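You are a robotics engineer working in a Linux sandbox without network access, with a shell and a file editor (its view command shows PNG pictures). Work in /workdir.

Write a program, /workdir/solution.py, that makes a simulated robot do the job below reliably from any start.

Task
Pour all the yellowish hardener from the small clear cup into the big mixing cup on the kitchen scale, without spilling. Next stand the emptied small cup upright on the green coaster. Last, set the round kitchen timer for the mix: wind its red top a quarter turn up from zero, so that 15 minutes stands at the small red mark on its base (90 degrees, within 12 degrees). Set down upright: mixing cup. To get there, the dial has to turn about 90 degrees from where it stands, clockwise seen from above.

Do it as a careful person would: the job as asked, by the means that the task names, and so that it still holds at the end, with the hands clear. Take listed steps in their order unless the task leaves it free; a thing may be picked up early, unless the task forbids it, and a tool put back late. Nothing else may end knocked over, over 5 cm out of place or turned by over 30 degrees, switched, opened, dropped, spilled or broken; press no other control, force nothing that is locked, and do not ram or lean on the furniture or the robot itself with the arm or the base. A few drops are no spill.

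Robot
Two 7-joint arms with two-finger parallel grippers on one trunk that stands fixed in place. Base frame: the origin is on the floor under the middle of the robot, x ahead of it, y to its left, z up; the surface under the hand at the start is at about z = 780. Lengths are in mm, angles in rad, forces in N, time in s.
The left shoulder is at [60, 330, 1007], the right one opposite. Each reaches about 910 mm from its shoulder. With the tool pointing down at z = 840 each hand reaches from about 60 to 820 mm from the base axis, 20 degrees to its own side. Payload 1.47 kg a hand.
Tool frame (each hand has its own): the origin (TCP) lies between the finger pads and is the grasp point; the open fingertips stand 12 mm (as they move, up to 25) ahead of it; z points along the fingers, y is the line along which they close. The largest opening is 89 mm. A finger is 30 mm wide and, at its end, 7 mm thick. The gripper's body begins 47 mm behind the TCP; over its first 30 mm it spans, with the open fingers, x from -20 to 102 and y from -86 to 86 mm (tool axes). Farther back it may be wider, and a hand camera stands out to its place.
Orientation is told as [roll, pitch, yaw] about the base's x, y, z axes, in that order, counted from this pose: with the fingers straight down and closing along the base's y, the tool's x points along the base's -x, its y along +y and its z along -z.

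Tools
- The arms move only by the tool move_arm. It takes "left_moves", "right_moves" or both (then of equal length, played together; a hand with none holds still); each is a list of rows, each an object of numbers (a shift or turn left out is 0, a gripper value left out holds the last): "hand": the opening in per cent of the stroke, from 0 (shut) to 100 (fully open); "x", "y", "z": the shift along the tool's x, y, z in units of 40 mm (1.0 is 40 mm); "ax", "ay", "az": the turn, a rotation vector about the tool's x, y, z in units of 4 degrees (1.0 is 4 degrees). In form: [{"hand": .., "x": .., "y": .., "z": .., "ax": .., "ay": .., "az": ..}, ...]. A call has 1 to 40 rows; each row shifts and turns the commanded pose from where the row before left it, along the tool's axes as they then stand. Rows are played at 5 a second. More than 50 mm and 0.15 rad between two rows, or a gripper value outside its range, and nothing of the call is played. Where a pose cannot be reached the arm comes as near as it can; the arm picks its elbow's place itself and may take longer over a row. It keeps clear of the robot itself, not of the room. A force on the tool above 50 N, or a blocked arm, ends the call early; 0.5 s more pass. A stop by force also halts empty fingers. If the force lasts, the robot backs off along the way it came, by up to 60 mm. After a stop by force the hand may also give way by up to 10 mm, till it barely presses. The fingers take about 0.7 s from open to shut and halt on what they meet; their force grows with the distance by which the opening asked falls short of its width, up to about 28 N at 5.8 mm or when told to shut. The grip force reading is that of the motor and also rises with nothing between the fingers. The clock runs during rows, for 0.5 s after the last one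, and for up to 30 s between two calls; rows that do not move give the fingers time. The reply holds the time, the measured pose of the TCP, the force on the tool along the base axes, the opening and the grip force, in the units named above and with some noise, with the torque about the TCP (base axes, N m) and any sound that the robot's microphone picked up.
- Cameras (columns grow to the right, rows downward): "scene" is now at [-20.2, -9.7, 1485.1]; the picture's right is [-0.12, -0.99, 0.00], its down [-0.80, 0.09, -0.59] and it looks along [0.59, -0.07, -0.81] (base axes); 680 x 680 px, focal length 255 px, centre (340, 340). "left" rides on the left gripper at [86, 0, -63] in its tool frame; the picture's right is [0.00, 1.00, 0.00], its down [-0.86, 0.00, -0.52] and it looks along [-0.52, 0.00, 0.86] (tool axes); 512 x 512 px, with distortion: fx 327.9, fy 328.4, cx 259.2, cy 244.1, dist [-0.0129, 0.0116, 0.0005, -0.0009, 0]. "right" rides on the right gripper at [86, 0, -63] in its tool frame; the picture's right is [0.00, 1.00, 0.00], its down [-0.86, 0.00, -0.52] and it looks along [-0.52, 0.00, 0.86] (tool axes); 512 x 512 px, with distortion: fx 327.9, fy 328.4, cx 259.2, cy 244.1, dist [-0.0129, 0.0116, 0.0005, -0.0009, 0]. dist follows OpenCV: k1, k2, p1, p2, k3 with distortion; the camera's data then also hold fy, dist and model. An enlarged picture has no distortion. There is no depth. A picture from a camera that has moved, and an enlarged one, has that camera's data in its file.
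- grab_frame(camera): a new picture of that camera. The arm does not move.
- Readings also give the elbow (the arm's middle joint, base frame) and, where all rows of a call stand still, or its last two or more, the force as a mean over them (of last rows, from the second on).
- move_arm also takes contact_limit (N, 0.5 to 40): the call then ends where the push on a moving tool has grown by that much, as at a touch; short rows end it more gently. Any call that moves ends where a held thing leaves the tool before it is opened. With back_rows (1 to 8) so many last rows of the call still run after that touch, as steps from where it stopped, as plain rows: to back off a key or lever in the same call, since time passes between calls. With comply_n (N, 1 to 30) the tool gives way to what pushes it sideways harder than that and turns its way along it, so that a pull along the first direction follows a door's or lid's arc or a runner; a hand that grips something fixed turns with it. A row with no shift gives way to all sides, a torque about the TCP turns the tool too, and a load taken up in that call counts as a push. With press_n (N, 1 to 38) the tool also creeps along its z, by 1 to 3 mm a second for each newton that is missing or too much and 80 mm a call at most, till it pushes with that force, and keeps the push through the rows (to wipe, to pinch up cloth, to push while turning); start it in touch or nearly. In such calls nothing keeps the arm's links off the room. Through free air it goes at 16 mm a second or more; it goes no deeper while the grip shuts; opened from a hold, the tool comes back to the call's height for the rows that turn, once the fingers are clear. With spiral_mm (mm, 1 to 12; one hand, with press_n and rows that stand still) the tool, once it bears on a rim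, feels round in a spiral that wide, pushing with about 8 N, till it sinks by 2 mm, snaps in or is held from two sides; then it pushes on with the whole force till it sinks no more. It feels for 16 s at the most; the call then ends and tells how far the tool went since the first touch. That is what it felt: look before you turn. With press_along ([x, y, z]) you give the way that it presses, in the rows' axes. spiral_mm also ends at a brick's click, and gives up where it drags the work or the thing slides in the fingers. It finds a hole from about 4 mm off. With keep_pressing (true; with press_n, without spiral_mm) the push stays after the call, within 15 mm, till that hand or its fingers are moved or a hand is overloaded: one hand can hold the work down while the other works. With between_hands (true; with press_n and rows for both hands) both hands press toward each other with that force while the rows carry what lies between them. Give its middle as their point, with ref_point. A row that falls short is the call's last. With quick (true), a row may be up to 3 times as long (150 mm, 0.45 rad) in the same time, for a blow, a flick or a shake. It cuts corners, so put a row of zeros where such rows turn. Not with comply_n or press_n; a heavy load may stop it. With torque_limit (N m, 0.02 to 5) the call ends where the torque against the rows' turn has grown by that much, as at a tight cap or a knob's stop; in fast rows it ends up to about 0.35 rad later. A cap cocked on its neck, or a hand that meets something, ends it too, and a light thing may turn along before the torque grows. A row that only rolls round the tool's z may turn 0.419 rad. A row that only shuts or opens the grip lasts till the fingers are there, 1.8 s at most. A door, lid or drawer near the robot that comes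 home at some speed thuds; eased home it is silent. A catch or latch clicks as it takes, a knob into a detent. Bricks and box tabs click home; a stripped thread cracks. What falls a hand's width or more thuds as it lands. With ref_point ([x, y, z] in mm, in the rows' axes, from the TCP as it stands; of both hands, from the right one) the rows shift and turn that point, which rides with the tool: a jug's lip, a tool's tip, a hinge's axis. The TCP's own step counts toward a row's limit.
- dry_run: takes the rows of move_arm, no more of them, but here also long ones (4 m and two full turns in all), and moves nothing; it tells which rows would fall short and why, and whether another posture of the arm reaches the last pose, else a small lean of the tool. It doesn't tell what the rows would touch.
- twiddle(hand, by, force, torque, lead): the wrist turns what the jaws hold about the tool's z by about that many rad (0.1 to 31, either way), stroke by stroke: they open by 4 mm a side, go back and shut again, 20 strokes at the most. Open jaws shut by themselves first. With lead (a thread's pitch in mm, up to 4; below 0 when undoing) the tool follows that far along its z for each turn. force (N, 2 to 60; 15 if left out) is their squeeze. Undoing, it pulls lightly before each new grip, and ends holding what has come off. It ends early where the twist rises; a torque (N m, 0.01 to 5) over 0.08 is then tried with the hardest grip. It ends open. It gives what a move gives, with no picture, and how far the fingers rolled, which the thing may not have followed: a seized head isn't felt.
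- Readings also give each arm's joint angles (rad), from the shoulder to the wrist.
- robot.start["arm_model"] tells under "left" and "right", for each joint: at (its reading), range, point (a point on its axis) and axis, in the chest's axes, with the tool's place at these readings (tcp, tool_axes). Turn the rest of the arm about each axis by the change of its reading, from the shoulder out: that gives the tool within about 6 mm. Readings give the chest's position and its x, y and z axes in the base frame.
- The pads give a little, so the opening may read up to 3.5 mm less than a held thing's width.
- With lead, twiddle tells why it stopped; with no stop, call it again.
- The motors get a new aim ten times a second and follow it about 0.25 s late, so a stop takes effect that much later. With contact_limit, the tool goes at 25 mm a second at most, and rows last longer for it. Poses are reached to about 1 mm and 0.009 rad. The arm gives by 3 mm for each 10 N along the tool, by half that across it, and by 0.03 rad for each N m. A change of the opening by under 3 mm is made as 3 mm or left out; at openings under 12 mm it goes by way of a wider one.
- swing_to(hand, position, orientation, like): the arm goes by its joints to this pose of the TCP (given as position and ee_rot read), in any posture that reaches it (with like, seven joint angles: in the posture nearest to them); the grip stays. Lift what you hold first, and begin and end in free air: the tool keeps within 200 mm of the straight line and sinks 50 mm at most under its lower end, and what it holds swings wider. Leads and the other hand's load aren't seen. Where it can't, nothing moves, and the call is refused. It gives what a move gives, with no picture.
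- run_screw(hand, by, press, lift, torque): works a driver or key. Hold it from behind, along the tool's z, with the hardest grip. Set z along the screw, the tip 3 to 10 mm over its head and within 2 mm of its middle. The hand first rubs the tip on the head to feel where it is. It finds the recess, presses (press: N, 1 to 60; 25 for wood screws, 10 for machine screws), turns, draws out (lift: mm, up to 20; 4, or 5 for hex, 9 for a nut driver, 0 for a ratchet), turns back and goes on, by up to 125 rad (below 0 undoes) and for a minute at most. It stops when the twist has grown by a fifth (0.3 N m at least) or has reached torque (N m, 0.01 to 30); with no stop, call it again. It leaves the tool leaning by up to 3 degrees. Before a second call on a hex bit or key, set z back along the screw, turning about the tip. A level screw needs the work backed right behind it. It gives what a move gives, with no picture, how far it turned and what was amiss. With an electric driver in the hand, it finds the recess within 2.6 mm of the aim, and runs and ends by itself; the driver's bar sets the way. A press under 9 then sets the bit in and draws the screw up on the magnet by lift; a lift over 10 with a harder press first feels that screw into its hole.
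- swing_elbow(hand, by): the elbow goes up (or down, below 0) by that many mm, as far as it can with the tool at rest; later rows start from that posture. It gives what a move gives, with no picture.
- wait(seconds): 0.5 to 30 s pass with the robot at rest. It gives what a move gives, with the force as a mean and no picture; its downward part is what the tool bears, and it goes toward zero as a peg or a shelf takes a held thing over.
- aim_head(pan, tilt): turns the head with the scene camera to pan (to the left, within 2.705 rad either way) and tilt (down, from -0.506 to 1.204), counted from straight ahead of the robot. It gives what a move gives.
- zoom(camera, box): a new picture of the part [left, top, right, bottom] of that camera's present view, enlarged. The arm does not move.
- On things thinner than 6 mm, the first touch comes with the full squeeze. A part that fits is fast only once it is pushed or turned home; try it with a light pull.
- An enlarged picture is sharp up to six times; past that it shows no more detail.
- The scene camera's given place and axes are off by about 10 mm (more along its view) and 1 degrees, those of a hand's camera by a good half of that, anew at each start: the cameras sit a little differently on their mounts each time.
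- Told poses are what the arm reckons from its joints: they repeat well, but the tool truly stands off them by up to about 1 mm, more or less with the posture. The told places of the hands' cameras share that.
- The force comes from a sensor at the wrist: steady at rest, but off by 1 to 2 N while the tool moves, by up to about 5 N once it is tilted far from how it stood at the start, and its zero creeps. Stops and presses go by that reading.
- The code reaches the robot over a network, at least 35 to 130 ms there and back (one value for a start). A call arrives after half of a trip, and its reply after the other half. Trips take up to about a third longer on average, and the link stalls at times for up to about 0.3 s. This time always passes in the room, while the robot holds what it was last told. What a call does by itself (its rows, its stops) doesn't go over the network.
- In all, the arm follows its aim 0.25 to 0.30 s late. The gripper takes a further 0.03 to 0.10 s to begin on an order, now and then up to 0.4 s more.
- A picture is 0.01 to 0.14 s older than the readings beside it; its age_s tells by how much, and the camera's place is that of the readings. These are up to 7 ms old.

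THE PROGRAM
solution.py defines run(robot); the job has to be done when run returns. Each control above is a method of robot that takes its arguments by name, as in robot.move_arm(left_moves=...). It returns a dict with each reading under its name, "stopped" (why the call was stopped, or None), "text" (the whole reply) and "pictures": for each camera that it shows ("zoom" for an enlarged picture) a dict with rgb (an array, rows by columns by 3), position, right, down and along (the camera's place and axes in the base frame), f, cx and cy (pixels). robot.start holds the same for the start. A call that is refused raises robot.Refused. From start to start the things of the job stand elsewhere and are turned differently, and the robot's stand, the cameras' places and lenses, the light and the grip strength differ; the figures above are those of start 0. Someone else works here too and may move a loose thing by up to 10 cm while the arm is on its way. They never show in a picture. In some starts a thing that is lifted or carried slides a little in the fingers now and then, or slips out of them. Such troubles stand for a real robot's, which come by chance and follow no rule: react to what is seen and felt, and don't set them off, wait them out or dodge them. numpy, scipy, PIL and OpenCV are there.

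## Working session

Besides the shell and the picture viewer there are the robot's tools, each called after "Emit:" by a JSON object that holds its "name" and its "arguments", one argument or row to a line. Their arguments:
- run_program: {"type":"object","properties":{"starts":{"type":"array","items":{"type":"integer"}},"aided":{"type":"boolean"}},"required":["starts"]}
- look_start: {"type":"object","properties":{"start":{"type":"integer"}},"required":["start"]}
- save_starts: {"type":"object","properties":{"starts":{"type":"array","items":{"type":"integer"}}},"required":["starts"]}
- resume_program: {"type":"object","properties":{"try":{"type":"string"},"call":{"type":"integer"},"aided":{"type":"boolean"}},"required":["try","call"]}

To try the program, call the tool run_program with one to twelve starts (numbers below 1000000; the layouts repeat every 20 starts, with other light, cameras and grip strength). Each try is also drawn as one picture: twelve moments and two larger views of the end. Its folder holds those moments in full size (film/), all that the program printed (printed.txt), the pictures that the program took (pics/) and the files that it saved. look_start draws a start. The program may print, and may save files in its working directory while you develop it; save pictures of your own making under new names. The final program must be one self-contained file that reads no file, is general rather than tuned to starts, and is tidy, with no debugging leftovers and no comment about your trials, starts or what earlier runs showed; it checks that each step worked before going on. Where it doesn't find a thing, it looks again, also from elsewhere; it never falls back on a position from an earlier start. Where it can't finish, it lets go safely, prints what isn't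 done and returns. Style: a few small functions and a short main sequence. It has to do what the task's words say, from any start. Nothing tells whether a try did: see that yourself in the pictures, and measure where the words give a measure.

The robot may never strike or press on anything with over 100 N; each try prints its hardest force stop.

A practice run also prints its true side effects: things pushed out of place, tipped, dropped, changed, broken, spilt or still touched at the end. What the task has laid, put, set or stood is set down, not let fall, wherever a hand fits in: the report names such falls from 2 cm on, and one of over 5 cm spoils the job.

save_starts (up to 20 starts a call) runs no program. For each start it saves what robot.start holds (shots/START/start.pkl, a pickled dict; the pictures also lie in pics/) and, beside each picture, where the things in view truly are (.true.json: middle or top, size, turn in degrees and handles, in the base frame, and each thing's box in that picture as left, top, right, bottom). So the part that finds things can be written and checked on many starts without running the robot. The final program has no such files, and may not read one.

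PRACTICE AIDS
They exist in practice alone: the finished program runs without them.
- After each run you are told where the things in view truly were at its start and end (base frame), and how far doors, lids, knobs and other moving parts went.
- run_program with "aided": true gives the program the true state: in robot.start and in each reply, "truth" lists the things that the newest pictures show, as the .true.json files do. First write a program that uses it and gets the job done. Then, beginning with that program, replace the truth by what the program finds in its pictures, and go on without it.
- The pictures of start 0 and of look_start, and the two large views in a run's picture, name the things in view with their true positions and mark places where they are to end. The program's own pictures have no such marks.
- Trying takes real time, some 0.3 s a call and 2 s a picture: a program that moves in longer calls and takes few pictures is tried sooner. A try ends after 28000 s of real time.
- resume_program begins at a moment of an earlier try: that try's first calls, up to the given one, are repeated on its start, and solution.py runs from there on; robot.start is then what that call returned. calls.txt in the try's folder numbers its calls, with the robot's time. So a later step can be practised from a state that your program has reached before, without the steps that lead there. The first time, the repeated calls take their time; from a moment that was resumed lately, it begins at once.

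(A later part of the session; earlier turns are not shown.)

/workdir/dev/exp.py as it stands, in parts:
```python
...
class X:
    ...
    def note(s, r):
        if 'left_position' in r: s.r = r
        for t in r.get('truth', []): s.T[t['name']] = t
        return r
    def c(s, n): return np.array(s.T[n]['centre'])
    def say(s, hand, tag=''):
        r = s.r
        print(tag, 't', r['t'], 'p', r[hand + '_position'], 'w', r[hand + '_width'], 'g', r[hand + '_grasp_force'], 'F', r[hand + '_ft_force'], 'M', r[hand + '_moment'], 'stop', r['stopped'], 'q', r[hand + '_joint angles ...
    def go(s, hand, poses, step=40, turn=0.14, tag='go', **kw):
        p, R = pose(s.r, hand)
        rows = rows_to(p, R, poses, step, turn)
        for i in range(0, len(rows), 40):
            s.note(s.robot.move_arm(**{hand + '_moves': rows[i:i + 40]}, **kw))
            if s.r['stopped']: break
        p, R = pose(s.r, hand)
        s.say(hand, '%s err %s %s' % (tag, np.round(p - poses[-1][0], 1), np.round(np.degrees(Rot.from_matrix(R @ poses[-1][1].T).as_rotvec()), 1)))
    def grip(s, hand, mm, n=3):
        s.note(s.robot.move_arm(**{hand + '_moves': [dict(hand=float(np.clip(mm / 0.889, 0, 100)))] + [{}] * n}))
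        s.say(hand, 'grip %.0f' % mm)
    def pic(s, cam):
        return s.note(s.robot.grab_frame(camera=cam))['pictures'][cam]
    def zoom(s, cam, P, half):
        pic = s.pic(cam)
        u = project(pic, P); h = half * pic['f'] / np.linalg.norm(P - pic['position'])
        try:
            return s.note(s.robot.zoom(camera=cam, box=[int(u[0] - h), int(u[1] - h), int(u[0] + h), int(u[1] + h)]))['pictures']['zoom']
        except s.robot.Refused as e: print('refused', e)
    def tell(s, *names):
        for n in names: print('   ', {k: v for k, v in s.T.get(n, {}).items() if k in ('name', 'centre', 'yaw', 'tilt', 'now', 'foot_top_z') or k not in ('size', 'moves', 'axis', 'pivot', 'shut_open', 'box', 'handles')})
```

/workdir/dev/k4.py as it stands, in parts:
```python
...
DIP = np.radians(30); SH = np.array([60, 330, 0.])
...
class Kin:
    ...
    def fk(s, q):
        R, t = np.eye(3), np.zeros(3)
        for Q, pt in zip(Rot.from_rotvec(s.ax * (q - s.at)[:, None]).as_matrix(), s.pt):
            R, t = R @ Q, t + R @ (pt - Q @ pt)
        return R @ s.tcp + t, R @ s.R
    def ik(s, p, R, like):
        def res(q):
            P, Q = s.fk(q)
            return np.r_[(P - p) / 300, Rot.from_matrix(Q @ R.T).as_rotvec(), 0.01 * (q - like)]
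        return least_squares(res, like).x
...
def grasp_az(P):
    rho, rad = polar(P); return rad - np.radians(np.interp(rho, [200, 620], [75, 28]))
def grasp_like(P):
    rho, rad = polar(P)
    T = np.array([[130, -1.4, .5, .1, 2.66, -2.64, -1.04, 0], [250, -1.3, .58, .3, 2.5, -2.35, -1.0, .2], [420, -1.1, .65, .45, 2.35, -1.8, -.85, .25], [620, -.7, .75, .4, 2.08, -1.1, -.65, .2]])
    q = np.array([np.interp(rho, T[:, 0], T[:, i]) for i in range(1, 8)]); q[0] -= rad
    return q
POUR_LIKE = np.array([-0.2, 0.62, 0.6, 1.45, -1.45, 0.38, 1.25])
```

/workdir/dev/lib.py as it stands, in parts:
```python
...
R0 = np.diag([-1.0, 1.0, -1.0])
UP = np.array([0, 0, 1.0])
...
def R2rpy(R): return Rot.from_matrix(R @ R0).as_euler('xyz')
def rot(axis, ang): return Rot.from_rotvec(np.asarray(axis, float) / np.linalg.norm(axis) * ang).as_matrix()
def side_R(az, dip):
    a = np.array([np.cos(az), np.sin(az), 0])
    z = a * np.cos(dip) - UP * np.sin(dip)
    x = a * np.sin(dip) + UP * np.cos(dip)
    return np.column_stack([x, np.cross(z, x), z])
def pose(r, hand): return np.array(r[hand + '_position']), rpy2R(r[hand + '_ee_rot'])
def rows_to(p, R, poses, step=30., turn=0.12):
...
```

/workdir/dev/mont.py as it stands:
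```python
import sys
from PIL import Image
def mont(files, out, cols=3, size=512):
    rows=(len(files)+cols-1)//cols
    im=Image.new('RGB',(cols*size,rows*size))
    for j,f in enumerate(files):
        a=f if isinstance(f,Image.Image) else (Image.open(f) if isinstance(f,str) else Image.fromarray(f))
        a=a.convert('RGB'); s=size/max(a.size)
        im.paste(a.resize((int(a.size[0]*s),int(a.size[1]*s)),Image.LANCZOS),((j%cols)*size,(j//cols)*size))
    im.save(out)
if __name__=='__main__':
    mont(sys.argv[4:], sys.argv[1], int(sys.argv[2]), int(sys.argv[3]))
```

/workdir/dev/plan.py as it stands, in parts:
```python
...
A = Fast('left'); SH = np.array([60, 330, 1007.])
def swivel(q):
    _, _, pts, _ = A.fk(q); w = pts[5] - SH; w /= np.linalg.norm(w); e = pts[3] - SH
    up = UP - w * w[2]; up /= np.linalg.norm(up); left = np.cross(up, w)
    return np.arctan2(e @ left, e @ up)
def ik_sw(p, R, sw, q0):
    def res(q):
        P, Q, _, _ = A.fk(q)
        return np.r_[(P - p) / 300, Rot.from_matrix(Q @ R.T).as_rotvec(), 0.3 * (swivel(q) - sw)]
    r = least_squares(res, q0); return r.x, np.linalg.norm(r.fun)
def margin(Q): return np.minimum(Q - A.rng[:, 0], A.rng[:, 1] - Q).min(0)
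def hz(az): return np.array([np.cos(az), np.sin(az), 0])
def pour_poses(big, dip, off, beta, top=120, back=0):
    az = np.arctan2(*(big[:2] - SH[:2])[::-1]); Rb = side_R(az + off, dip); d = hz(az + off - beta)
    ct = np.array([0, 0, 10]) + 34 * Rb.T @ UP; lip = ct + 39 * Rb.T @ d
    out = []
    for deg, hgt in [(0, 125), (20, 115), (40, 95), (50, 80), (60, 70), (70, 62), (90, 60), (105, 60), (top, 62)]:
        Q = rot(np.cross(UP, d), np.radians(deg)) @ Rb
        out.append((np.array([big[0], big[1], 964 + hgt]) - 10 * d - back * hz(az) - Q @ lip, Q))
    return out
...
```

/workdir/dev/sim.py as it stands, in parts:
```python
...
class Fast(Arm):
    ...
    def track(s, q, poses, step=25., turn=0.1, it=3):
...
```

Emit:
{"name": "resume_program", "arguments": {
  "try": "006_start4",
  "call": 19,
  "aided": true
}}

```text
start 4: the program ran to its end; ended at 31 s after 10 calls; force stops 0; side effects: cup small is still touched; picture: runs/008_start4/film.png
truly, at the start (base frame, mm): small mixing cup middle [463.0, 24.0, 825.0], turned -43.0 degrees; mixing cup middle [849.0, 85.0, 882.0], turned 75.0 degrees; resin coaster middle [314.0, -20.0, 784.0], turned -149.0 degrees; dial middle [374.0, -427.0, 828.0], turned to 0.0 degrees (shut 0.0, open 355.0)
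truly, at the end (base frame, mm): small mixing cup middle [463.0, 22.0, 1070.0], turned -44.0 degrees; mixing cup middle [849.0, 85.0, 882.0], turned 75.0 degrees; resin coaster middle [314.0, -20.0, 784.0], turned -149.0 degrees; dial middle [374.0, -427.0, 828.0], turned to 0.0 degrees (shut 0.0, open 355.0); glove box middle [647.0, -206.0, 812.0], turned -98.0 degrees; kitchen timer middle [374.0, -427.0, 797.0], turned -141.0 degrees; power key middle [769.0, 104.0, 801.0], slid to -0.0 (shut 0.0, open 2.0); tare key middle [786.0, 26.0, 801.0], slid to -0.0 (shut 0.0, open 2.0)
truly, parts that move: dial turns from 0 (shut) to 355 (open) degrees: 0 at the start, 0 to 0 on the way, 0 at the end; power key slides from 0 (shut) to 2 (open) mm: -0 at the start, -0 to -0 on the way, -0 at the end; tare key slides from 0 (shut) to 2 (open) mm: -0 at the start, -0 to -0 on the way, -0 at the end
J1 [ 542.  459. 1086.] maxtilt 0 dist 434 turn 52 ok dt 1.7 [ 0.05 -0.01 -0.05  0.    0.01 -0.01  0.  ] 69.1
back [ 461.   32. 1086.] maxtilt 0 dist 435 turn 52 ok dt 1.9 [-0.02  0.    0.02  0.    0.    0.    0.  ] 69.1
J7 [ 461.   32. 1086.] maxtilt 17 dist 1 turn 20 ok dt 1.2 [ 0.  0. -0. -0.  0. -0.  0.] 69.1
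back [ 461.   32. 1086.] maxtilt 17 dist 0 turn 20 ok dt 1.2 [-0.01 -0.    0.01  0.   -0.    0.    0.  ] 69.1
f0.55 [ 718.   30. 1120.] maxtilt 12 dist 259 turn 42 REFUSED
f0.50 [ 698.   23. 1118.] maxtilt 12 dist 239 turn 39 ok dt 1.9 [-0.01  0.    0.01  0.   -0.01  0.    0.  ] 69.1
end [ 842.  134. 1080.] maxtilt 12 dist 186 turn 41 REFUSED
return [ 461.   32. 1086.] maxtilt 12 dist 239 turn 39 ok dt 1.8 [-0.01  0.    0.01 -0.   -0.01  0.    0.01] 69.1
refused 562 is not a number from 0 to 512
```

```bash
cd /workdir; cat > dev/plan4.py <<'EOF'
import sys; sys.path.insert(0, '/workdir/dev')
from plan import *
np.set_printoptions(precision=2, suppress=True, linewidth=220)
dip = np.radians(30)
def polar(P): d = np.asarray(P)[:2] - SH[:2]; return np.hypot(*d), np.arctan2(d[1], d[0])
def side(P, z):
    rho, rad = polar(P); az = rad - np.radians(np.interp(rho, [200, 620], [115, 58]))
    return np.array([P[0], P[1], z]) - 9 * hz(az), side_R(az, dip), az
def arc(p0, az0, p1, az1, n=8, lean=0):
    (r0, a0), (r1, a1) = polar(p0), polar(p1); out = []
    for f in np.linspace(0, 1, n + 1)[1:]:
        p = SH + (r0 + f * (r1 - r0)) * hz(a0 + f * (a1 - a0)); p[2] = p0[2] + f * (p1[2] - p0[2])
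        out.append((p, side_R(az0 + f * (az1 - az0), dip)))
    return out
def trial(cup, big, co, sw, off, voff, vrho, verbose=False):
    pg, Rg, az = side(cup, 839); rho, rad = polar(cup)
    q, e = ik_sw(pg - 70 * hz(az) + 100 * UP, Rg, np.radians(sw), np.array([-1.4 - rad, 0.9, 1.2, 2.2, 0, 1.2, -2.1]))
    P = pour_poses(np.array(big), dip, np.radians(off), np.radians(90), top=122); rb = polar(big)[1]
    pv = SH + vrho * hz(rb); pv[2] = 1085; azv = rb + np.radians(voff)
    pc, Rc, azc = side(co, 849)
    legs = [[(pg - 70 * hz(az) + 20 * UP, Rg), (pg, Rg)], [(pg + 80 * UP, Rg)] + arc(pg + 80 * UP, az, pv, azv), [P[0]], P[1:], P[::-1][1:], [(pv, side_R(azv, dip))], arc(pv, azv, pc + 100 * UP, azc), [(pc, Rc), (pc - 70 * hz(azc), Rc), (pc - 70 * hz(azc) + 120 * UP, Rc)]]
    allQ = [q[None]]; worst = e
    for L in legs:
        Q, w = A.track(q, L, step=35, turn=0.12, it=3); q = Q[-1]; allQ.append(Q); worst = max(worst, w)
        if verbose: print('   ', q, 'sw %.0f' % np.degrees(swivel(q)), 'j6min %.2f' % Q[:, 5].min(), 'e %.3f' % w)
    Q = np.vstack(allQ)
    return worst, margin(Q).min(), np.abs(np.diff(Q, axis=0)).max(), Q[:, 5].min(), Q[:, 1].min(), allQ[3][-1][5]
if __name__ == '__main__':
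    cases = [((224, 263), (799, 135), (331, 113)), ((463, 24), (860, 75), (314, -20)), ((375, 300), (790, 195), (234, 184)), ((236, 82), (799, 85), (425, -77)), ((497, 18), (849, 135), (255, -90))]
    for sw in (40, 55, 68):
        for off in (15, 22):
            for voff, vrho in ((-35, 560), (-55, 560)):
                r = np.array([trial(*c, sw, off, voff, vrho) for c in cases])
                print(sw, off, voff, vrho, 'e %.3f m %.2f dq %.2f j6min %.2f j2min %.2f' % (r[:, 0].max(), r[:, 1].min(), r[:, 2].max(), r[:, 3].min(), r[:, 4].min()), r[:, 1])
    trial(*cases[0], 55, 20, -45, 560, True)
EOF
time python3 dev/plan4.py
```

```text
40 15 -35 560 e 0.039 m 0.09 dq 0.71 j6min -0.15 j2min -1.94 [0.09 0.44 0.22 0.29 0.37]
40 15 -55 560 e 0.001 m 0.23 dq 0.60 j6min -0.14 j2min 0.26 [0.27 0.46 0.23 0.3  0.39]
40 22 -35 560 e 0.010 m 0.14 dq 0.86 j6min -0.16 j2min -1.88 [0.14 0.48 0.21 0.34 0.42]
40 22 -55 560 e 0.003 m 0.26 dq 0.71 j6min -0.15 j2min -0.16 [0.33 0.5  0.26 0.36 0.44]
55 15 -35 560 e 0.006 m 0.24 dq 0.75 j6min -0.15 j2min 0.22 [0.27 0.47 0.24 0.31 0.4 ]
55 15 -55 560 e 0.001 m 0.25 dq 0.63 j6min -0.14 j2min 0.26 [0.28 0.49 0.25 0.32 0.42]
55 22 -35 560 e 0.015 m 0.27 dq 0.93 j6min -0.17 j2min -0.26 [0.32 0.5  0.27 0.36 0.45]
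55 22 -55 560 e 0.005 m 0.29 dq 0.74 j6min -0.16 j2min 0.20 [0.34 0.53 0.29 0.38 0.47]
68 15 -35 560 e 0.009 m 0.26 dq 0.76 j6min -0.16 j2min 0.22 [0.29 0.52 0.26 0.34 0.45]
68 15 -55 560 e 0.001 m 0.27 dq 0.63 j6min -0.15 j2min 0.26 [0.31 0.57 0.27 0.36 0.49]
68 22 -35 560 e 0.019 m 0.29 dq 0.95 j6min -0.17 j2min 0.18 [0.34 0.55 0.29 0.4  0.5 ]
68 22 -55 560 e 0.009 m 0.31 dq 0.76 j6min -0.16 j2min 0.22 [0.37 0.58 0.31 0.42 0.54]
    [-1.81  0.95  1.45  2.62 -0.26  1.39 -2.15] sw 54 j6min 1.39 e 0.000
    [-1.58  0.58  1.83  2.18  0.53  0.47 -1.36] sw 37 j6min 0.47 e 0.000
    [ 1.07  0.68 -0.97  1.69  0.68  0.06 -0.06] sw -32 j6min -0.14 e 0.001
    [ 1.26  1.74 -1.78  1.57 -0.09  0.28 -0.3 ] sw -105 j6min 0.10 e 0.000
    [ 1.06  0.68 -0.97  1.69  0.68  0.06 -0.06] sw -32 j6min 0.06 e 0.000
    [-1.7   0.36  1.87  2.14  0.88  0.61 -1.59] sw 23 j6min -0.14 e 0.001
    [-1.31  0.57  1.56  2.3   0.38  1.32 -2.13] sw 34 j6min 0.66 e 0.000
    [-1.22  0.54  1.37  2.09  0.35  1.52 -2.17] sw 32 j6min 1.11 e 0.000
real	0m5.293s
user	0m5.350s
sys	0m0.064s
```

```bash
cd /workdir; cat > dev/t6.py <<'EOF'
def run(robot):
    x = X(robot); h = 'left'; K = Kin(robot.start, h)
    def swing(p, R, like):
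        q = K.ik(p, R, like)
        x.note(robot.swing_to(hand=h, position=p.tolist(), orientation=R2rpy(R).tolist(), like=q.tolist()))
    x.pic('scene'); cup = x.c('small mixing cup'); az = grasp_az(cup); a = hz(az); R = side_R(az, DIP)
    rim = np.array([cup[0], cup[1], 870])
    Rr = rot(UP, 0.6) @ rot([0, 1, 0], -0.85) @ R0
    x.go('right', [(np.array([330, -120, 1000.]), rot(UP, 0.6) @ R0)])
    swing(rim - 90 * a + 100 * UP, R, grasp_like(cup))
    x.go(h, [(rim - 130 * a - 15 * UP, side_R(az, 0.3))]); x.zoom(h, cup, 65)
    x.go(h, [(rim - 100 * a - 15 * UP, R)])
    for d, s in [(30, 10), (36, 10), (40, 12), (44, 14), (48, 16), (52, 16)]:
        x.pic(h); cup = x.c('small mixing cup'); rim = np.array([cup[0], cup[1], 870])
        pg = rim - R @ (np.array([0, 0, s]) + d * R.T @ UP)
        x.go(h, [(pg - 30 * a, R)], step=12); x.go(h, [(pg, R)], step=6, tag='d %d s %d' % (d, s))
        x.pic(h); print('   moved', x.c('small mixing cup') - cup)
        for w in (77, 74, 71, 68, 65, 55): x.grip(h, w, 1)
        x.go(h, [(pg + 15 * UP, R)], step=6); x.zoom('scene', cup, 90); x.pic(h); x.tell('small mixing cup')
        x.go(h, [(pg - 3 * UP, R)], step=4, contact_limit=2)
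        x.grip(h, 89); x.go(h, [(pose(x.r, h)[0] - 30 * a, R)], step=12)
EOF
cat dev/lib.py dev/exp.py dev/k4.py dev/t6.py > solution.py
```

```text
(no output)
```

Emit:
{"name": "run_program", "arguments": {
  "starts": [8],
  "aided": true
}}

```text
start 8: the program ran to its end; ended at 107 s after 109 calls; force stops 0; side effects: none; picture: runs/009_start8/film.png
truly, at the start (base frame, mm): small mixing cup middle [394.0, 91.0, 825.0], turned 2.0 degrees; mixing cup middle [849.0, 135.0, 882.0], turned 75.0 degrees; resin coaster middle [288.0, -52.0, 784.0], turned 90.0 degrees; dial middle [438.0, -171.0, 828.0], turned to 0.0 degrees (shut 0.0, open 355.0); kitchen timer middle [438.0, -171.0, 797.0], turned -45.0 degrees
truly, at the end (base frame, mm): small mixing cup middle [393.0, 81.0, 825.0], turned 3.0 degrees; mixing cup middle [849.0, 135.0, 882.0], turned 75.0 degrees; resin coaster middle [288.0, -52.0, 784.0], turned 90.0 degrees; dial middle [438.0, -171.0, 828.0], turned to 0.0 degrees (shut 0.0, open 355.0); kitchen timer middle [438.0, -171.0, 797.0], turned -45.0 degrees; glove box middle [647.0, -156.0, 812.0], turned -98.0 degrees; power key middle [769.0, 154.0, 801.0], slid to -0.0 (shut 0.0, open 2.0); tare key middle [786.0, 76.0, 801.0], slid to -0.0 (shut 0.0, open 2.0); funnel middle [700.0, 390.0, 846.0], turned 110.0 degrees
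truly, parts that move: dial turns from 0 (shut) to 355 (open) degrees: 0 at the start, 0 to 0 on the way, 0 at the end; power key slides from 0 (shut) to 2 (open) mm: -0 at the start, -0 to -0 on the way, -0 at the end; tare key slides from 0 (shut) to 2 (open) mm: -0 at the start, -0 to -0 on the way, -0 at the end
.2, 0.1] M [0.02, -0.03, -0.02] stop None q [-0.468, 0.642, 0.312, 2.377, -1.874, -0.899, 0.23] []
go err [-0.3 -0.1 -0.5] [ 0.  -0.2  0.1] t 92.1 p [390.4, 127.7, 825.5] w 88.7 g 0.0 F [-0.2, -0.4, 0.1] M [0.02, -0.03, -0.01] stop None q [-0.473, 0.656, 0.316, 2.388, -1.859, -0.888, 0.194] []
d 52 s 16 err [ 0.1 -0.6  1.2] [-0.2  0.  -0. ] t 93.8 p [392.4, 97.2, 827.2] w 88.7 g 0.0 F [0.1, -0.3, 0.7] M [0.09, 0.0, -0.06] stop None q [-0.431, 0.663, 0.365, 2.389, -1.782, -0.848, 0.188] []
   moved [0. 0. 0.]
grip 77 t 95.1 p [392.5, 98.5, 826.7] w 76.9 g 0.0 F [-0.3, -0.2, 0.3] M [0.04, -0.04, 0.01] stop None q [-0.433, 0.663, 0.363, 2.389, -1.785, -0.85, 0.188] []
grip 74 t 96.1 p [392.5, 98.5, 826.7] w 74.0 g 0.1 F [-0.2, -0.3, 0.2] M [0.05, -0.03, -0.01] stop None q [-0.433, 0.663, 0.363, 2.389, -1.785, -0.85, 0.188] []
grip 71 t 97.2 p [392.5, 98.6, 826.9] w 72.4 g 4.2 F [-0.3, 0.0, 0.9] M [0.03, -0.05, 0.02] stop None q [-0.433, 0.663, 0.363, 2.389, -1.785, -0.85, 0.188] []
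grip 68 t 98.4 p [392.5, 98.1, 827.0] w 71.6 g 7.7 F [-0.4, 0.1, 3.1] M [0.0, -0.07, 0.01] stop None q [-0.433, 0.665, 0.365, 2.391, -1.782, -0.85, 0.183] []
grip 65 t 99.4 p [392.5, 98.3, 827.2] w 70.4 g 13.9 F [-0.1, 0.5, 3.8] M [0.01, -0.02, -0.05] stop None q [-0.435, 0.665, 0.365, 2.389, -1.784, -0.853, 0.183] []
grip 55 t 100.7 p [392.9, 98.6, 827.8] w 69.7 g 22.8 F [-0.3, 0.5, 4.0] M [0.01, -0.15, 0.0] stop None q [-0.433, 0.665, 0.363, 2.388, -1.787, -0.855, 0.192] []
go err [-0.9 -0.2 -1.7] [ 0.1  0.1 -0.2] t 101.9 p [391.4, 97.6, 839.3] w 69.7 g 22.6 F [-0.2, -0.3, -0.8] M [0.05, -0.04, -0.02] stop None q [-0.428, 0.616, 0.368, 2.398, -1.796, -0.862, 0.232] []
    {'name': 'small mixing cup', 'centre': [392.0, 82.0, 836.0], 'yaw': 3.0, 'tilt': 1, 'foot_top_z': [791.0, 882.0]}
go err [ 0.4 -0.6  4.9] [ 0.   0.  -0.1] t 103.9 p [392.7, 97.2, 827.9] w 69.7 g 22.3 F [0.0, 0.0, 0.6] M [0.01, -0.06, 0.01] stop stopped in row 5 (left hand): the force on the tool changed by as much as was asked; the commanded pose now lies on the row's line, as far along as the tool got q [-0.428, 0.656, 0.363, 2.391, -1.782, -0.848, 0.192] []
grip 89 t 105.5 p [392.8, 97.2, 828.0] w 88.4 g 0.1 F [-0.3, -0.2, 0.4] M [0.04, -0.04, 0.01] stop None q [-0.428, 0.656, 0.363, 2.391, -1.782, -0.848, 0.192] []
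go err [-0.3  0.3  0.1] [ 0.  -0.1  0.1] t 106.8 p [390.9, 127.5, 828.1] w 88.4 g 0.1 F [-0.2, -0.5, 0.4] M [0.08, -0.03, -0.01] stop None q [-0.464, 0.646, 0.311, 2.388, -1.857, -0.895, 0.204] []
```

```bash
cd /workdir/runs/009_start8; python3 - <<'EOF'
import re
for l in open('printed.txt'):
    if l.startswith('d '): print('\n'+l[:10], re.search(r'F \[.*?\]',l).group(), end=' ')
    elif l.startswith('grip'): print(l.split()[1]+':'+re.search(r' w (\S+) g (\S+)',l).expand(r'\1/\2'), end=' ')
    elif 'moved' in l: print(l.strip(), end=' ')
    elif 'name' in l: print(re.search(r"'centre.*tilt': \d+",l).group(), end=' ')
EOF
python3 /workdir/dev/mont.py /tmp/a.png 4 380 pics/*zoom.png
```

```text
d 30 s 10  F [-0.2, -0.1, 0.4] moved [0. 0. 0.] 77:77.2/1.1 74:76.3/4.4 71:75.2/9.6 68:74.3/15.3 65:73.3/22.9 55:73.3/22.5 'centre': [393.0, 90.0, 837.0], 'yaw': 3.0, 'tilt': 0 89:88.7/0.0 
d 36 s 10  F [-0.2, 0.0, 0.3] moved [0. 0. 0.] 77:76.9/0.1 74:75.2/2.8 71:74.3/6.8 68:73.3/12.2 65:72.7/15.6 55:72.0/23.2 'centre': [394.0, 89.0, 839.0], 'yaw': 3.0, 'tilt': 1 89:88.7/0.0 
d 40 s 12  F [-0.2, 0.0, 0.5] moved [0. 0. 0.] 77:76.9/0.1 74:74.9/2.1 71:74.0/6.9 68:72.7/12.2 65:72.4/15.7 55:71.6/22.6 'centre': [394.0, 87.0, 838.0], 'yaw': 3.0, 'tilt': 0 89:88.7/0.1 
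d 44 s 14  F [-0.2, 0.1, 0.3] moved [0. 0. 0.] 77:76.9/0.1 74:74.3/1.2 71:73.6/4.8 68:72.4/9.4 65:71.6/14.6 55:70.7/22.8 'centre': [394.0, 85.0, 838.0], 'yaw': 3.0, 'tilt': 0 89:88.7/0.1 
d 48 s 16  F [-0.2, 0.0, 0.3] moved [0. 0. 0.] 77:76.9/0.1 74:74.0/0.2 71:72.7/3.8 68:71.6/9.7 65:70.7/12.9 55:70.0/22.1 'centre': [395.0, 84.0, 839.0], 'yaw': 3.0, 'tilt': 0 89:88.7/0.1 
d 52 s 16  F [0.1, -0.3, 0.7] moved [0. 0. 0.] 77:76.9/0.0 74:74.0/0.1 71:72.4/4.2 68:71.6/7.7 65:70.4/13.9 55:69.7/22.8 'centre': [392.0, 82.0, 836.0], 'yaw': 3.0, 'tilt': 1 89:88.4/0.1 
```

View /tmp/a.png

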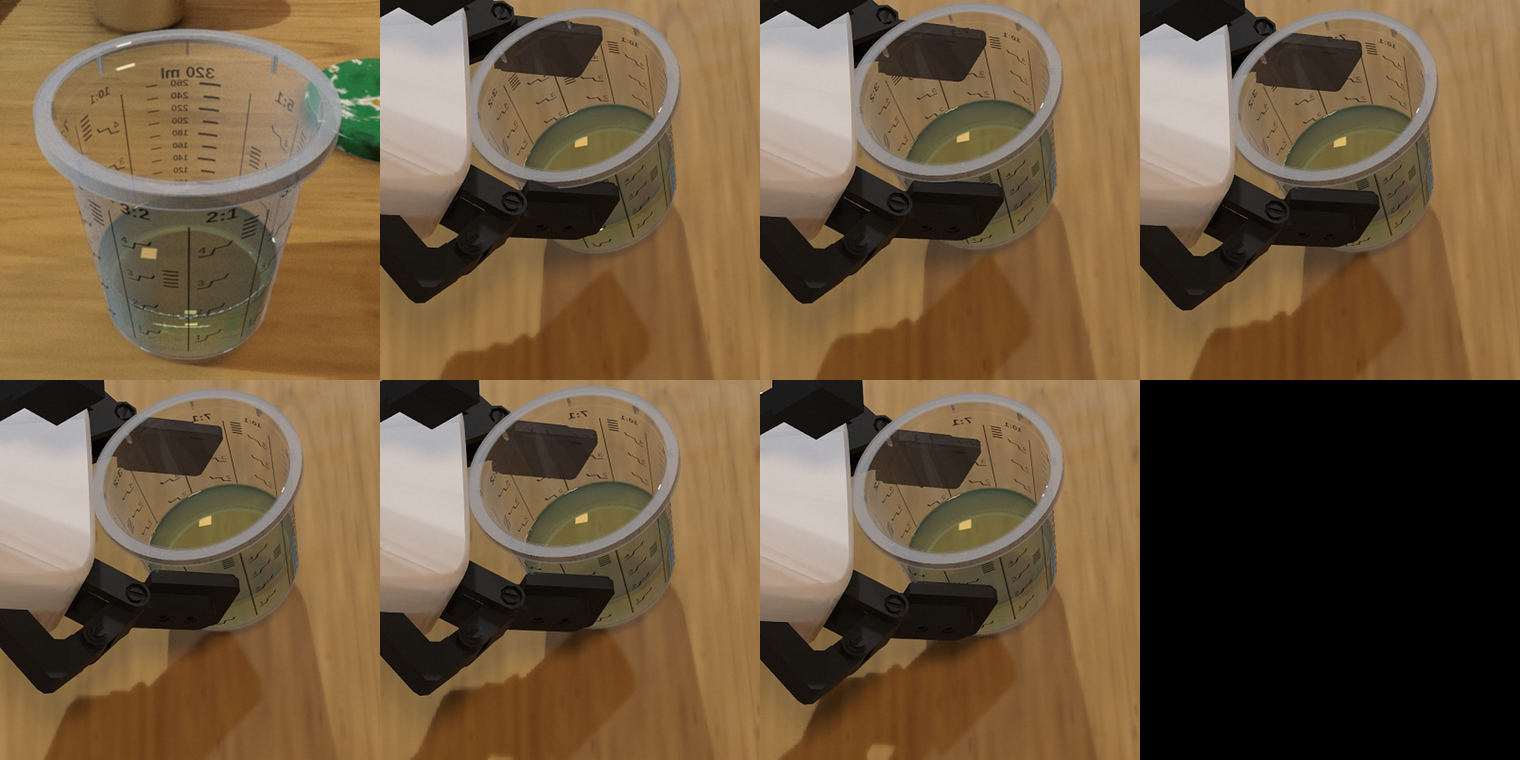

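```bash
cd /workdir; cat > dev/t7.py <<'EOF'
def run(robot):
    x = X(robot); h = 'left'; K = Kin(robot.start, h)
    ut = np.array([np.cos(DIP), 0, -np.sin(DIP)])
    def to(q):
        p, R = K.fk(q)
        x.note(robot.swing_to(hand=h, position=p.tolist(), orientation=R2rpy(R).tolist(), like=q.tolist()))
        if x.r['stopped']: print('STOPPED', x.r['stopped'])
    def swing(p, R, like, tag):
        q = K.ik(p, R, like); to(q); x.say(h, '%s err %s' % (tag, np.round(pose(x.r, h)[0] - p, 1)))
    def carry(p, R, like, tag):
        qb = K.ik(p, R, like); qa = np.array(x.r['left_joint angles']); n = int(np.ceil(np.abs(qb - qa).max() / 0.4))
        for f in np.linspace(0, 1, n + 1)[1:]:
            ql = qa + f * (qb - qa)
            q = least_squares(lambda q: np.r_[5 * (K.fk(q)[1] @ ut)[:2], q - ql], ql).x
            try: to(q)
            except robot.Refused as e:
                print('REFUSED', f); x.go(h, [K.fk(q)], step=25, turn=0.06)
            print('   via', x.r['t'], x.r['left_position'], np.round(np.array(x.r['left_joint angles']) - q, 2), x.r['left_width'], x.r['left_grasp_force'])
            if tag == 'prepour' and f < 1: look('via')
        x.say(h, '%s err %s' % (tag, np.round(pose(x.r, h)[0] - p, 1)))
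    def look(tag):
        x.pic(h); p, R = pose(x.r, h); t = x.T['small mixing cup']
        print('LOOK', tag, 't', x.r['t'], 'cup', t['centre'], 'tilt', t['tilt'], 'intool', np.round(R.T @ (np.array(t['centre']) - p), 1), 'w', x.r['left_width'], 'g', x.r['left_grasp_force'], 'coaster', x.T['resin coaster']['centre'], 'big', x.T['mixing cup']['centre'])
    def view(P, az, dip, dist):
        R = side_R(az, dip); return P - R @ (np.array([86, 0, -63]) + dist * np.array([-0.517, 0, 0.856])), R
    x.note(robot.aim_head(pan=0, tilt=0.95)); x.pic('scene')
    x.note(robot.zoom(camera='scene', box=[140, 200, 540, 600]))
    x.go('right', [(np.array([350, -330, 1200.]), R0)])
    x.pic('scene')
    for k in range(3):
        cup = x.c('small mixing cup'); az = grasp_az(cup); rim = np.array([cup[0], cup[1], 870])
        R = side_R(az, DIP); a = hz(az)
        ct = np.array([0, 0, 11]) + 38 * R.T @ UP
        pg = rim - R @ ct; like = grasp_like(cup)
        swing(*view(rim, az, 1.03, 270), like, 'v0'); look('v0')
        if np.linalg.norm(x.c('small mixing cup') - cup) > 3: continue
        swing(*view(rim, az - 1.4, 1.03, 170), like, 'v1'); look('v1')
        swing(*view(rim, az, 1.03, 170), like, 'v2'); look('v2')
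        swing(*view(rim, az, DIP, 190), like, 'v3'); look('v3')
        if np.linalg.norm(x.c('small mixing cup') - cup) > 3: continue
        x.go(h, [(pg - 70 * a + 20 * UP, R)], step=25); look('pre')
        if np.linalg.norm(x.c('small mixing cup') - cup) > 3: x.go(h, [(pg - 80 * a + 120 * UP, R)]); continue
        x.go(h, [(pg - 50 * a, R), (pg, R)], step=12); look('at')
        if np.linalg.norm(x.c('small mixing cup') - cup) > 3: x.go(h, [(pg - 80 * a, R), (pg - 80 * a + 120 * UP, R)]); continue
        break
    for w in (76, 66): x.grip(h, w, 1)
    look('gripped')
    x.go(h, [(pg + 20 * UP, R)], step=8); look('lift20')
    x.go(h, [(pg + 100 * UP, R)], step=20); look('lifted')
    big = x.c('mixing cup'); azb = polar(big)[1] + np.radians(15); Rb = side_R(azb, DIP); ab = hz(azb); d = np.cross(ab, UP)
    lip_t = ct + 39 * Rb.T @ d
    def at(deg, hgt):
        Q = rot(np.cross(UP, d), np.radians(deg)) @ Rb
        return np.array([big[0], big[1], 964 + hgt]) - 8 * d - Q @ lip_t, Q
    carry(at(0, 150)[0], Rb, POUR_LIKE, 'prepour'); look('prepour')
    path = [(0, 125), (20, 115), (40, 95), (50, 80), (60, 70), (70, 62), (90, 58), (105, 58), (120, 62)]
    print(robot.dry_run(left_moves=rows_to(*pose(x.r, h), [at(*k) for k in path], 100, 0.2))['text'])
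    x.go(h, [at(*k) for k in path[:3]], step=15, turn=0.06, tag='tilt40'); look('40')
    x.go(h, [at(*k) for k in path[3:7]], step=10, turn=0.025, tag='tilt90'); look('90')
    x.go(h, [at(*k) for k in path[7:]], step=10, turn=0.04, tag='tilt120'); look('120')
    for k in range(3):
        x.note(robot.wait(seconds=4)); look('drain')
    x.zoom('scene', big + [0, 0, 60], 170)
    x.go(h, [at(*k) for k in path[::-1][1:]] + [at(0, 150)], step=15, turn=0.08, tag='back'); look('back')
    for k in range(3):
        co = x.c('resin coaster'); az = grasp_az(co); R = side_R(az, DIP); a = hz(az)
        pg = np.array([co[0], co[1], 879]) - R @ ct
        carry(pg - 60 * a + 100 * UP, R, grasp_like(co), 'overcoaster'); look('overcoaster')
        x.go(h, [(pg + 20 * UP, R)], step=30, turn=0.1); look('above')
        if np.linalg.norm(x.c('resin coaster') - co) < 3: break
        x.go(h, [(pg + 100 * UP, R)])
    x.go(h, [(pg - 8 * UP, R)], step=3, contact_limit=3); look('down')
    x.grip(h, 89)
    p, R = pose(x.r, h)
    x.go(h, [(p - 70 * a, R), (p - 70 * a + 90 * UP, R)], step=15); look('end')
EOF
cat dev/lib.py dev/exp.py dev/k4.py dev/t7.py > solution.py
cat > dev/looks.sh <<'EOF'
grep -E "^(LOOK|REFUSED|STOPPED|left hand|Traceback|.*Error|Refused)|stop stopped" $1/printed.txt | sed -e 's/\.0\b//g' -e 's/LOOK //' -e 's/  */ /g' | cut -c1-${2:-150}
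EOF
```

```text
(no output)
```

Emit:
{"name": "run_program", "arguments": {
  "starts": [2,4],
  "aided": true
}}

```text
start 2: the program ran to its end; ended at 87 s after 63 calls; force stops 0; side effects: none; picture: runs/010_start2/film.png
truly, at the start (base frame, mm): small mixing cup middle [224.0, 263.0, 825.0], turned -83.0 degrees; mixing cup middle [799.0, 135.0, 882.0], turned 75.0 degrees; resin coaster middle [331.0, 113.0, 784.0], turned 107.0 degrees; dial middle [427.0, -5.0, 828.0], turned to 0.0 degrees (shut 0.0, open 355.0); kitchen timer middle [427.0, -5.0, 797.0], turned 96.0 degrees
truly, at the end (base frame, mm): small mixing cup middle [331.0, 112.0, 834.0], turned -83.0 degrees; mixing cup middle [842.0, 135.0, 882.0], turned 64.0 degrees; resin coaster middle [331.0, 113.0, 784.0], turned 107.0 degrees; dial middle [427.0, -5.0, 828.0], turned to 0.0 degrees (shut 0.0, open 355.0); kitchen timer middle [427.0, -5.0, 797.0], turned 96.0 degrees; funnel middle [650.0, 390.0, 846.0], turned 110.0 degrees; power key middle [719.0, 154.0, 801.0], slid to -0.0 (shut 0.0, open 2.0); tare key middle [736.0, 76.0, 801.0], slid to -0.0 (shut 0.0, open 2.0); glove box middle [597.0, -156.0, 812.0], turned -98.0 degrees
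truly, parts that move: dial turns from 0 (shut) to 355 (open) degrees: 0 at the start, 0 to 0 on the way, 0 at the end; power key slides from 0 (shut) to 2 (open) mm: -0 at the start, -0 to -0 on the way, -0 at the end; tare key slides from 0 (shut) to 2 (open) mm: -0 at the start, -0 to -0 on the way, -0 at the end
t 64.5 cup [799.0, 161.0, 1082.0] tilt 120 intool [-5.  -0.8 14.4] w 72.1 g 17.1 coaster [331.0, 113.0, 784.0] big [842.0, 135.0, 882.0]
back err [-0.2  0.6 -0.1] [-0.  0. -0.] t 72.4 p [789.1, 182.6, 1081.4] w 72.1 g 17.4 F [1.1, 2.7, -1.0] M [-0.18, -0.02, -0.35] stop None q [-0.255, 0.457, 0.531, 1.585, -1.36, 0.319, 1.264] []
LOOK back t 72.4 cup [800.0, 182.0, 1070.0] tilt 1 intool [-4.4  0.6 15.1] w 72.1 g 17.4 coaster [331.0, 113.0, 784.0] big [842.0, 135.0, 882.0]
   via 73.9 [726.9, 129.5, 1031.8] [-0.01  0.    0.01 -0.   -0.02  0.    0.02] 72.1 16.6
   via 75.3 [615.1, 101.5, 987.2] [-0.03  0.01  0.04 -0.   -0.01  0.01  0.  ] 72.1 16.8
   via 76.8 [469.7, 123.8, 948.5] [ 0.01  0.   -0.01 -0.01 -0.   -0.    0.  ] 72.1 17.6
   via 78.0 [339.7, 182.3, 946.4] [-0.01  0.    0.01 -0.   -0.    0.    0.  ] 72.1 17.4
overcoaster err [-0.   0.3 -0.1] t 78.0 p [339.7, 182.3, 946.4] w 72.1 g 17.4 F [1.0, 0.5, -3.1] M [-0.41, 0.12, -0.15] stop None q [-0.586, 0.283, 0.344, 2.372, -2.21, -1.216, 0.534] []
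LOOK overcoaster t 78.0 cup [339.0, 172.0, 934.0] tilt 1 intool [-5.6 -0.6 15.1] w 72.1 g 17.4 coaster [331.0, 113.0, 784.0] big [842.0, 135.0, 882.0]
go err [ 0.2 -0.8 -0.4] [-0.1 -0.  -0.1] t 79.6 p [332.4, 121.7, 866.1] w 72.1 g 17.2 F [1.4, 0.5, -3.1] M [-0.41, 0.15, -0.16] stop None q [-0.506, 0.508, 0.394, 2.452, -2.049, -0.953, 0.318] []
LOOK above t 79.6 cup [331.0, 112.0, 854.0] tilt 1 intool [-5.6  0.2 14.5] w 72.1 g 17.2 coaster [331.0, 113.0, 784.0] big [842.0, 135.0, 882.0]
go err [-0.2  0.1  8.4] [-0.1 -0.  -0.1] t 82.3 p [332.0, 122.6, 846.9] w 72.1 g 17.6 F [1.3, 0.6, -2.6] M [-0.4, 0.12, -0.15] stop stopped in row 9 (left hand): the force on the tool changed by as much as was asked; the commanded pose now lies on the row's line, as far along as the tool got q [-0.506, 0.576, 0.38, 2.447, -2.04, -0.918, 0.26] []
LOOK down t 82.3 cup [331.0, 112.0, 834.0] tilt 0 intool [-5.9 -0.3 15.7] w 72.1 g 17.6 coaster [331.0, 113.0, 784.0] big [842.0, 135.0, 882.0]
grip 89 t 84.1 p [331.9, 122.5, 846.9] w 88.9 g 0.0 F [1.4, 0.6, -2.8] M [-0.41, 0.13, -0.17] stop None q [-0.506, 0.576, 0.38, 2.447, -2.042, -0.918, 0.26] []
go err [-0.2  0.4  0.7] [ 0.2 -0.1  0.1] t 87.0 p [340.5, 192.3, 937.6] w 88.9 g 0.1 F [1.3, 0.6, -2.9] M [-0.43, 0.13, -0.16] stop None q [-0.546, 0.305, 0.269, 2.367, -2.22, -1.223, 0.499] []
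LOOK end t 87.0 cup [331.0, 112.0, 834.0] tilt 0 intool [-49.1  -0.4 121.9] w 88.9 g 0.1 coaster [331.0, 113.0, 784.0] big [842.0, 135.0, 882.0]

start 4: the program ran to its end; ended at 86 s after 61 calls; force stops 0; side effects: none; picture: runs/010_start4/film.png
truly, at the start (base frame, mm): small mixing cup middle [463.0, 24.0, 825.0], turned -43.0 degrees; mixing cup middle [849.0, 85.0, 882.0], turned 75.0 degrees; resin coaster middle [314.0, -20.0, 784.0], turned -149.0 degrees; dial middle [374.0, -427.0, 828.0], turned to 0.0 degrees (shut 0.0, open 355.0)
truly, at the end (base frame, mm): small mixing cup middle [313.0, -22.0, 834.0], turned -74.0 degrees; mixing cup middle [872.0, 101.0, 882.0], turned 71.0 degrees; resin coaster middle [314.0, -20.0, 784.0], turned -149.0 degrees; dial middle [374.0, -427.0, 828.0], turned to 0.0 degrees (shut 0.0, open 355.0); kitchen timer middle [374.0, -427.0, 797.0], turned -141.0 degrees; glove box middle [647.0, -206.0, 812.0], turned -98.0 degrees
truly, parts that move: dial turns from 0 (shut) to 355 (open) degrees: 0 at the start, 0 to 0 on the way, 0 at the end; power key slides from 0 (shut) to 2 (open) mm: -0 at the start, -0 to -0 on the way, -0 at the end; tare key slides from 0 (shut) to 2 (open) mm: -0 at the start, -0 to -0 on the way, -0 at the end
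K drain t 64.6 cup [851.0, 114.0, 1082.0] tilt 120 intool [-7.2 -0.6 15.9] w 72.3 g 15.4 coaster [314.0, -20.0, 784.0] big [872.0, 101.0, 882.0]
back err [-0.3 -0.   0.6] [-0.1  0.  -0.1] t 72.2 p [841.0, 132.3, 1082.1] w 71.0 g 15.4 F [0.5, -0.5, -0.7] M [0.02, -0.07, 0.08] stop None q [-0.122, 0.696, 0.555, 1.264, -1.283, 0.424, 1.082] []
LOOK back t 72.2 cup [853.0, 132.0, 1071.0] tilt 2 intool [-3.6 -0.2 15.9] w 71.0 g 15.4 coaster [314.0, -20.0, 784.0] big [872.0, 101.0, 882.0]
   via 73.6 [757.2, 34.1, 1018.6] [-0.01  0.01  0.02 -0.   -0.04  0.01  0.03] 71.0 15.6
   via 74.9 [623.0, -18.9, 973.0] [ 0.01 -0.   -0.01  0.    0.   -0.    0.  ] 71.0 15.7
   via 76.1 [468.8, -8.5, 946.6] [ 0.02 -0.   -0.02  0.    0.01 -0.01 -0.01] 71.0 15.4
   via 77.3 [330.3, 48.0, 946.3] [ 0.01  0.   -0.01 -0.01 -0.   -0.    0.01] 71.0 15.5
overcoaster err [ 0.6  0.3 -0.2] t 77.3 p [330.3, 48.0, 946.3] w 71.0 g 15.5 F [0.0, 0.3, -0.4] M [-0.01, -0.01, 0.02] stop None q [-0.195, 0.304, 0.358, 2.327, -1.991, -1.077, 0.621] []
LOOK overcoaster t 77.3 cup [327.0, 37.0, 934.0] tilt 3 intool [-4.9  0.7 16.1] w 71.0 g 15.5 coaster [314.0, -20.0, 784.0] big [872.0, 101.0, 882.0]
go err [-1.  -0.7  0.3] [-0.2 -0.   0.1] t 78.9 p [315.1, -11.4, 866.8] w 71.0 g 15.1 F [0.0, 0.0, -0.2] M [0.01, -0.03, 0.02] stop None q [-0.117, 0.552, 0.422, 2.375, -1.772, -0.857, 0.332] []
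LOOK above t 78.9 cup [312.0, -23.0, 855.0] tilt 2 intool [-4.3  0.4 16.3] w 71.0 g 15.1 coaster [314.0, -20.0, 784.0] big [872.0, 101.0, 882.0]
go err [ 0.2 -0.3  8.6] [-0.2 -0.1  0. ] t 81.3 p [316.3, -11.0, 847.1] w 71.0 g 16.3 F [0.1, 0.0, 0.1] M [-0.02, -0.01, 0.0] stop stopped in row 9 (left hand): the force on the tool changed by as much as was asked; the commanded pose now lies on the row's line, as far along as the tool got q [-0.117, 0.616, 0.414, 2.37, -1.749, -0.834, 0.262] []
LOOK down t 81.3 cup [313.0, -23.0, 835.0] tilt 2 intool [-4.3  0.6 16.8] w 71.0 g 16.3 coaster [314.0, -20.0, 784.0] big [872.0, 101.0, 882.0]
grip 89 t 83.0 p [316.3, -11.0, 847.1] w 89.0 g 0.0 F [-0.1, -0.2, -0.2] M [0.02, -0.03, 0.03] stop None q [-0.117, 0.616, 0.414, 2.37, -1.749, -0.834, 0.262] []
go err [0.1 0.3 0.1] [0. 0. 0.] t 85.8 p [332.2, 57.5, 937.2] w 89.0 g 0.0 F [-0.1, -0.2, -0.2] M [0.02, -0.03, 0.02] stop None q [-0.183, 0.326, 0.312, 2.339, -1.99, -1.087, 0.569] []
LOOK end t 85.8 cup [313.0, -22.0, 834.0] tilt 0 intool [-48.8   1.1 122.3] w 89.0 g 0.0 coaster [314.0, -20.0, 784.0] big [872.0, 101.0, 882.0]
```

```bash
cd /workdir; for s in 2 4; do grep -E "^(LOOK|   via|REF|left hand)" runs/010_start$s/printed.txt | sed -e 's/\.0\b//g' -e 's/LOOK //' -e 's/  */ /g' -e 's/coaster \[[^]]*\]//' | cut -c1-130 | sed -n 7,27p; echo; done
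```

```text
gripped t 23.9 cup [225, 262, 825] tilt 0 intool [-6. -0.7 15.1] w 72.1 g 18.5  big [799, 135, 882]
lift20 t 25.3 cup [225, 262, 844] tilt 0 intool [-6.4 -1. 15.2] w 72.1 g 18  big [799, 135, 882]
lifted t 27.1 cup [224, 262, 925] tilt 0 intool [-5.6 -0.2 15.2] w 72.1 g 17.8  big [799, 135, 882]
 via 28.7 [339.2, 230.8, 918.9] [ 0.04 -0.01 -0.04 0. 0.01 -0.01 -0.01] 72.1 18.1
via t 28.7 cup [340, 221, 906] tilt 1 intool [-6.1 -0.4 15. ] w 72.1 g 18.1  big [799, 135, 882]
 via 30.1 [492.3, 177.8, 938.4] [ 0.04 -0.01 -0.04 0. 0.01 -0.01 -0.01] 72.1 18.2
via t 30.1 cup [496, 168, 926] tilt 1 intool [-5.3 0.1 15.3] w 72.1 g 18.2  big [799, 135, 882]
 via 31.6 [646.6, 160.3, 991.5] [ 0.03 -0. -0.04 -0.01 -0.01 -0.01 0.02] 72.1 17.7
via t 31.6 cup [654, 152, 980] tilt 1 intool [-4.2 1.2 15.4] w 72.1 g 17.7  big [799, 135, 882]
 via 33.1 [740.9, 168.4, 1036.9] [ 0.05 -0.01 -0.07 -0. 0. -0.03 0.02] 72.1 17.6
via t 33.1 cup [751, 163, 1025] tilt 1 intool [-4.6 1.8 15.7] w 72.1 g 17.6  big [842, 135, 882]
 via 34.5 [788.9, 182.6, 1081.6] [ 0.03 -0.01 -0.05 0. 0.03 -0.02 -0.01] 72.1 18.1
prepour t 34.5 cup [799, 182, 1070] tilt 1 intool [-5. 0.6 14.5] w 72.1 g 18.1  big [842, 135, 882]
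40 t 38.4 cup [800, 200, 1050] tilt 40 intool [-5.1 0.8 14.8] w 72.1 g 17.6  big [842, 135, 882]
90 t 46.5 cup [799, 187, 1061] tilt 90 intool [-4.9 -0.3 14.2] w 72.1 g 17.6  big [842, 135, 882]
120 t 50.1 cup [799, 161, 1082] tilt 120 intool [-5.3 -0.5 14.6] w 72.1 g 17.3  big [842, 135, 882]
drain t 54.9 cup [799, 161, 1082] tilt 120 intool [-5. -0.8 14.4] w 72.1 g 17.6  big [842, 135, 882]
drain t 59.7 cup [799, 161, 1082] tilt 120 intool [-5. -0.8 14.4] w 72.1 g 17.3  big [842, 135, 882]
drain t 64.5 cup [799, 161, 1082] tilt 120 intool [-5. -0.8 14.4] w 72.1 g 17.1  big [842, 135, 882]
back t 72.4 cup [800, 182, 1070] tilt 1 intool [-4.4 0.6 15.1] w 72.1 g 17.4  big [842, 135, 882]
 via 73.9 [726.9, 129.5, 1031.8] [-0.01 0. 0.01 -0. -0.02 0. 0.02] 72.1 16.6

gripped t 27.9 cup [464, 24, 825] tilt 0 intool [-7.4 0. 15.2] w 72.3 g 16.6  big [849, 85, 882]
lift20 t 29.1 cup [463, 23, 843] tilt 0 intool [-6.5 0.4 15.9] w 72.3 g 16.7  big [849, 85, 882]
lifted t 30.8 cup [463, 23, 923] tilt 1 intool [-7.2 0.2 15.9] w 72.3 g 16.8  big [849, 85, 882]
 via 32 [571.6, 3.5, 956.9] [ 0.02 -0. -0.02 -0.01 -0.01 -0.01 0.02] 72.3 16.9
via t 32 cup [576, -5, 943] tilt 0 intool [-7.2 -0. 15.3] w 72.3 g 16.9  big [849, 85, 882]
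 via 33.3 [683.7, 9.5, 990.5] [-0. -0. 0. 0.01 0.03 -0. -0.03] 72 16.3
via t 33.3 cup [692, 2, 977] tilt 1 intool [-6.1 -0.1 16.4] w 72 g 16.3  big [849, 85, 882]
 via 34.5 [777.9, 54.5, 1032.6] [ 0.02 -0.01 -0.03 0. 0.03 -0.01 -0.01] 72 16.3
via t 34.5 cup [788, 52, 1019] tilt 1 intool [-6.6 -1.4 15.7] w 72 g 16.3  big [872, 101, 882]
 via 35.8 [841.6, 132.5, 1082.3] [ 0.03 -0.01 -0.05 -0. 0.04 -0.02 -0.01] 72 16.2
prepour t 35.8 cup [853, 132, 1069] tilt 1 intool [-5.8 -0. 16.5] w 72 g 16.2  big [872, 101, 882]
40 t 39.3 cup [852, 152, 1048] tilt 40 intool [-6.1 -0.3 15.8] w 72 g 16  big [872, 101, 882]
90 t 47.2 cup [853, 139, 1062] tilt 90 intool [-6.1 0.5 16.2] w 72.3 g 15.6  big [872, 101, 882]
120 t 50.7 cup [852, 113, 1081] tilt 120 intool [-6. -0. 16.] w 72.3 g 15.8  big [872, 101, 882]
drain t 55.3 cup [851, 114, 1082] tilt 120 intool [-7.2 -0.6 15.9] w 72.3 g 15.9  big [872, 101, 882]
drain t 60 cup [851, 114, 1082] tilt 120 intool [-7.2 -0.6 15.9] w 72.3 g 15.8  big [872, 101, 882]
drain t 64.6 cup [851, 114, 1082] tilt 120 intool [-7.2 -0.6 15.9] w 72.3 g 15.4  big [872, 101, 882]
back t 72.2 cup [853, 132, 1071] tilt 2 intool [-3.6 -0.2 15.9] w 71 g 15.4  big [872, 101, 882]
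 via 73.6 [757.2, 34.1, 1018.6] [-0.01 0.01 0.02 -0. -0.04 0.01 0.03] 71 15.6
 via 74.9 [623, -18.9, 973] [ 0.01 -0. -0.01 0. 0. -0. 0. ] 71 15.7
 via 76.1 [468.8, -8.5, 946.6] [ 0.02 -0. -0.02 0. 0.01 -0.01 -0.01] 71 15.4
```

```bash
cd /workdir/runs/010_start2/pics; ls *left.png | tr '\n' ' '; L=($(ls *left.png)); python3 /workdir/dev/mont.py /tmp/a.png 5 300 ${L[1]} ${L[2]} ${L[4]} ${L[11]} ${L[12]} ${L[15]} ${L[16]} ${L[17]} ${L[18]} ${L[19]} ${L[20]} ${L[21]} ${L[22]} ${L[23]} $(ls *zoom.png | tail -1)
```

```text
000_left.png 008_left.png 010_left.png 012_left.png 015_left.png 017_left.png 019_left.png 023_left.png 025_left.png 028_left.png 030_left.png 032_left.png 034_left.png 037_left.png 039_left.png 043_left.png 046_left.png 048_left.png 051_left.png 053_left.png 056_left.png 061_left.png 067_left.png 069_left.png 071_left.png 075_left.png 
```

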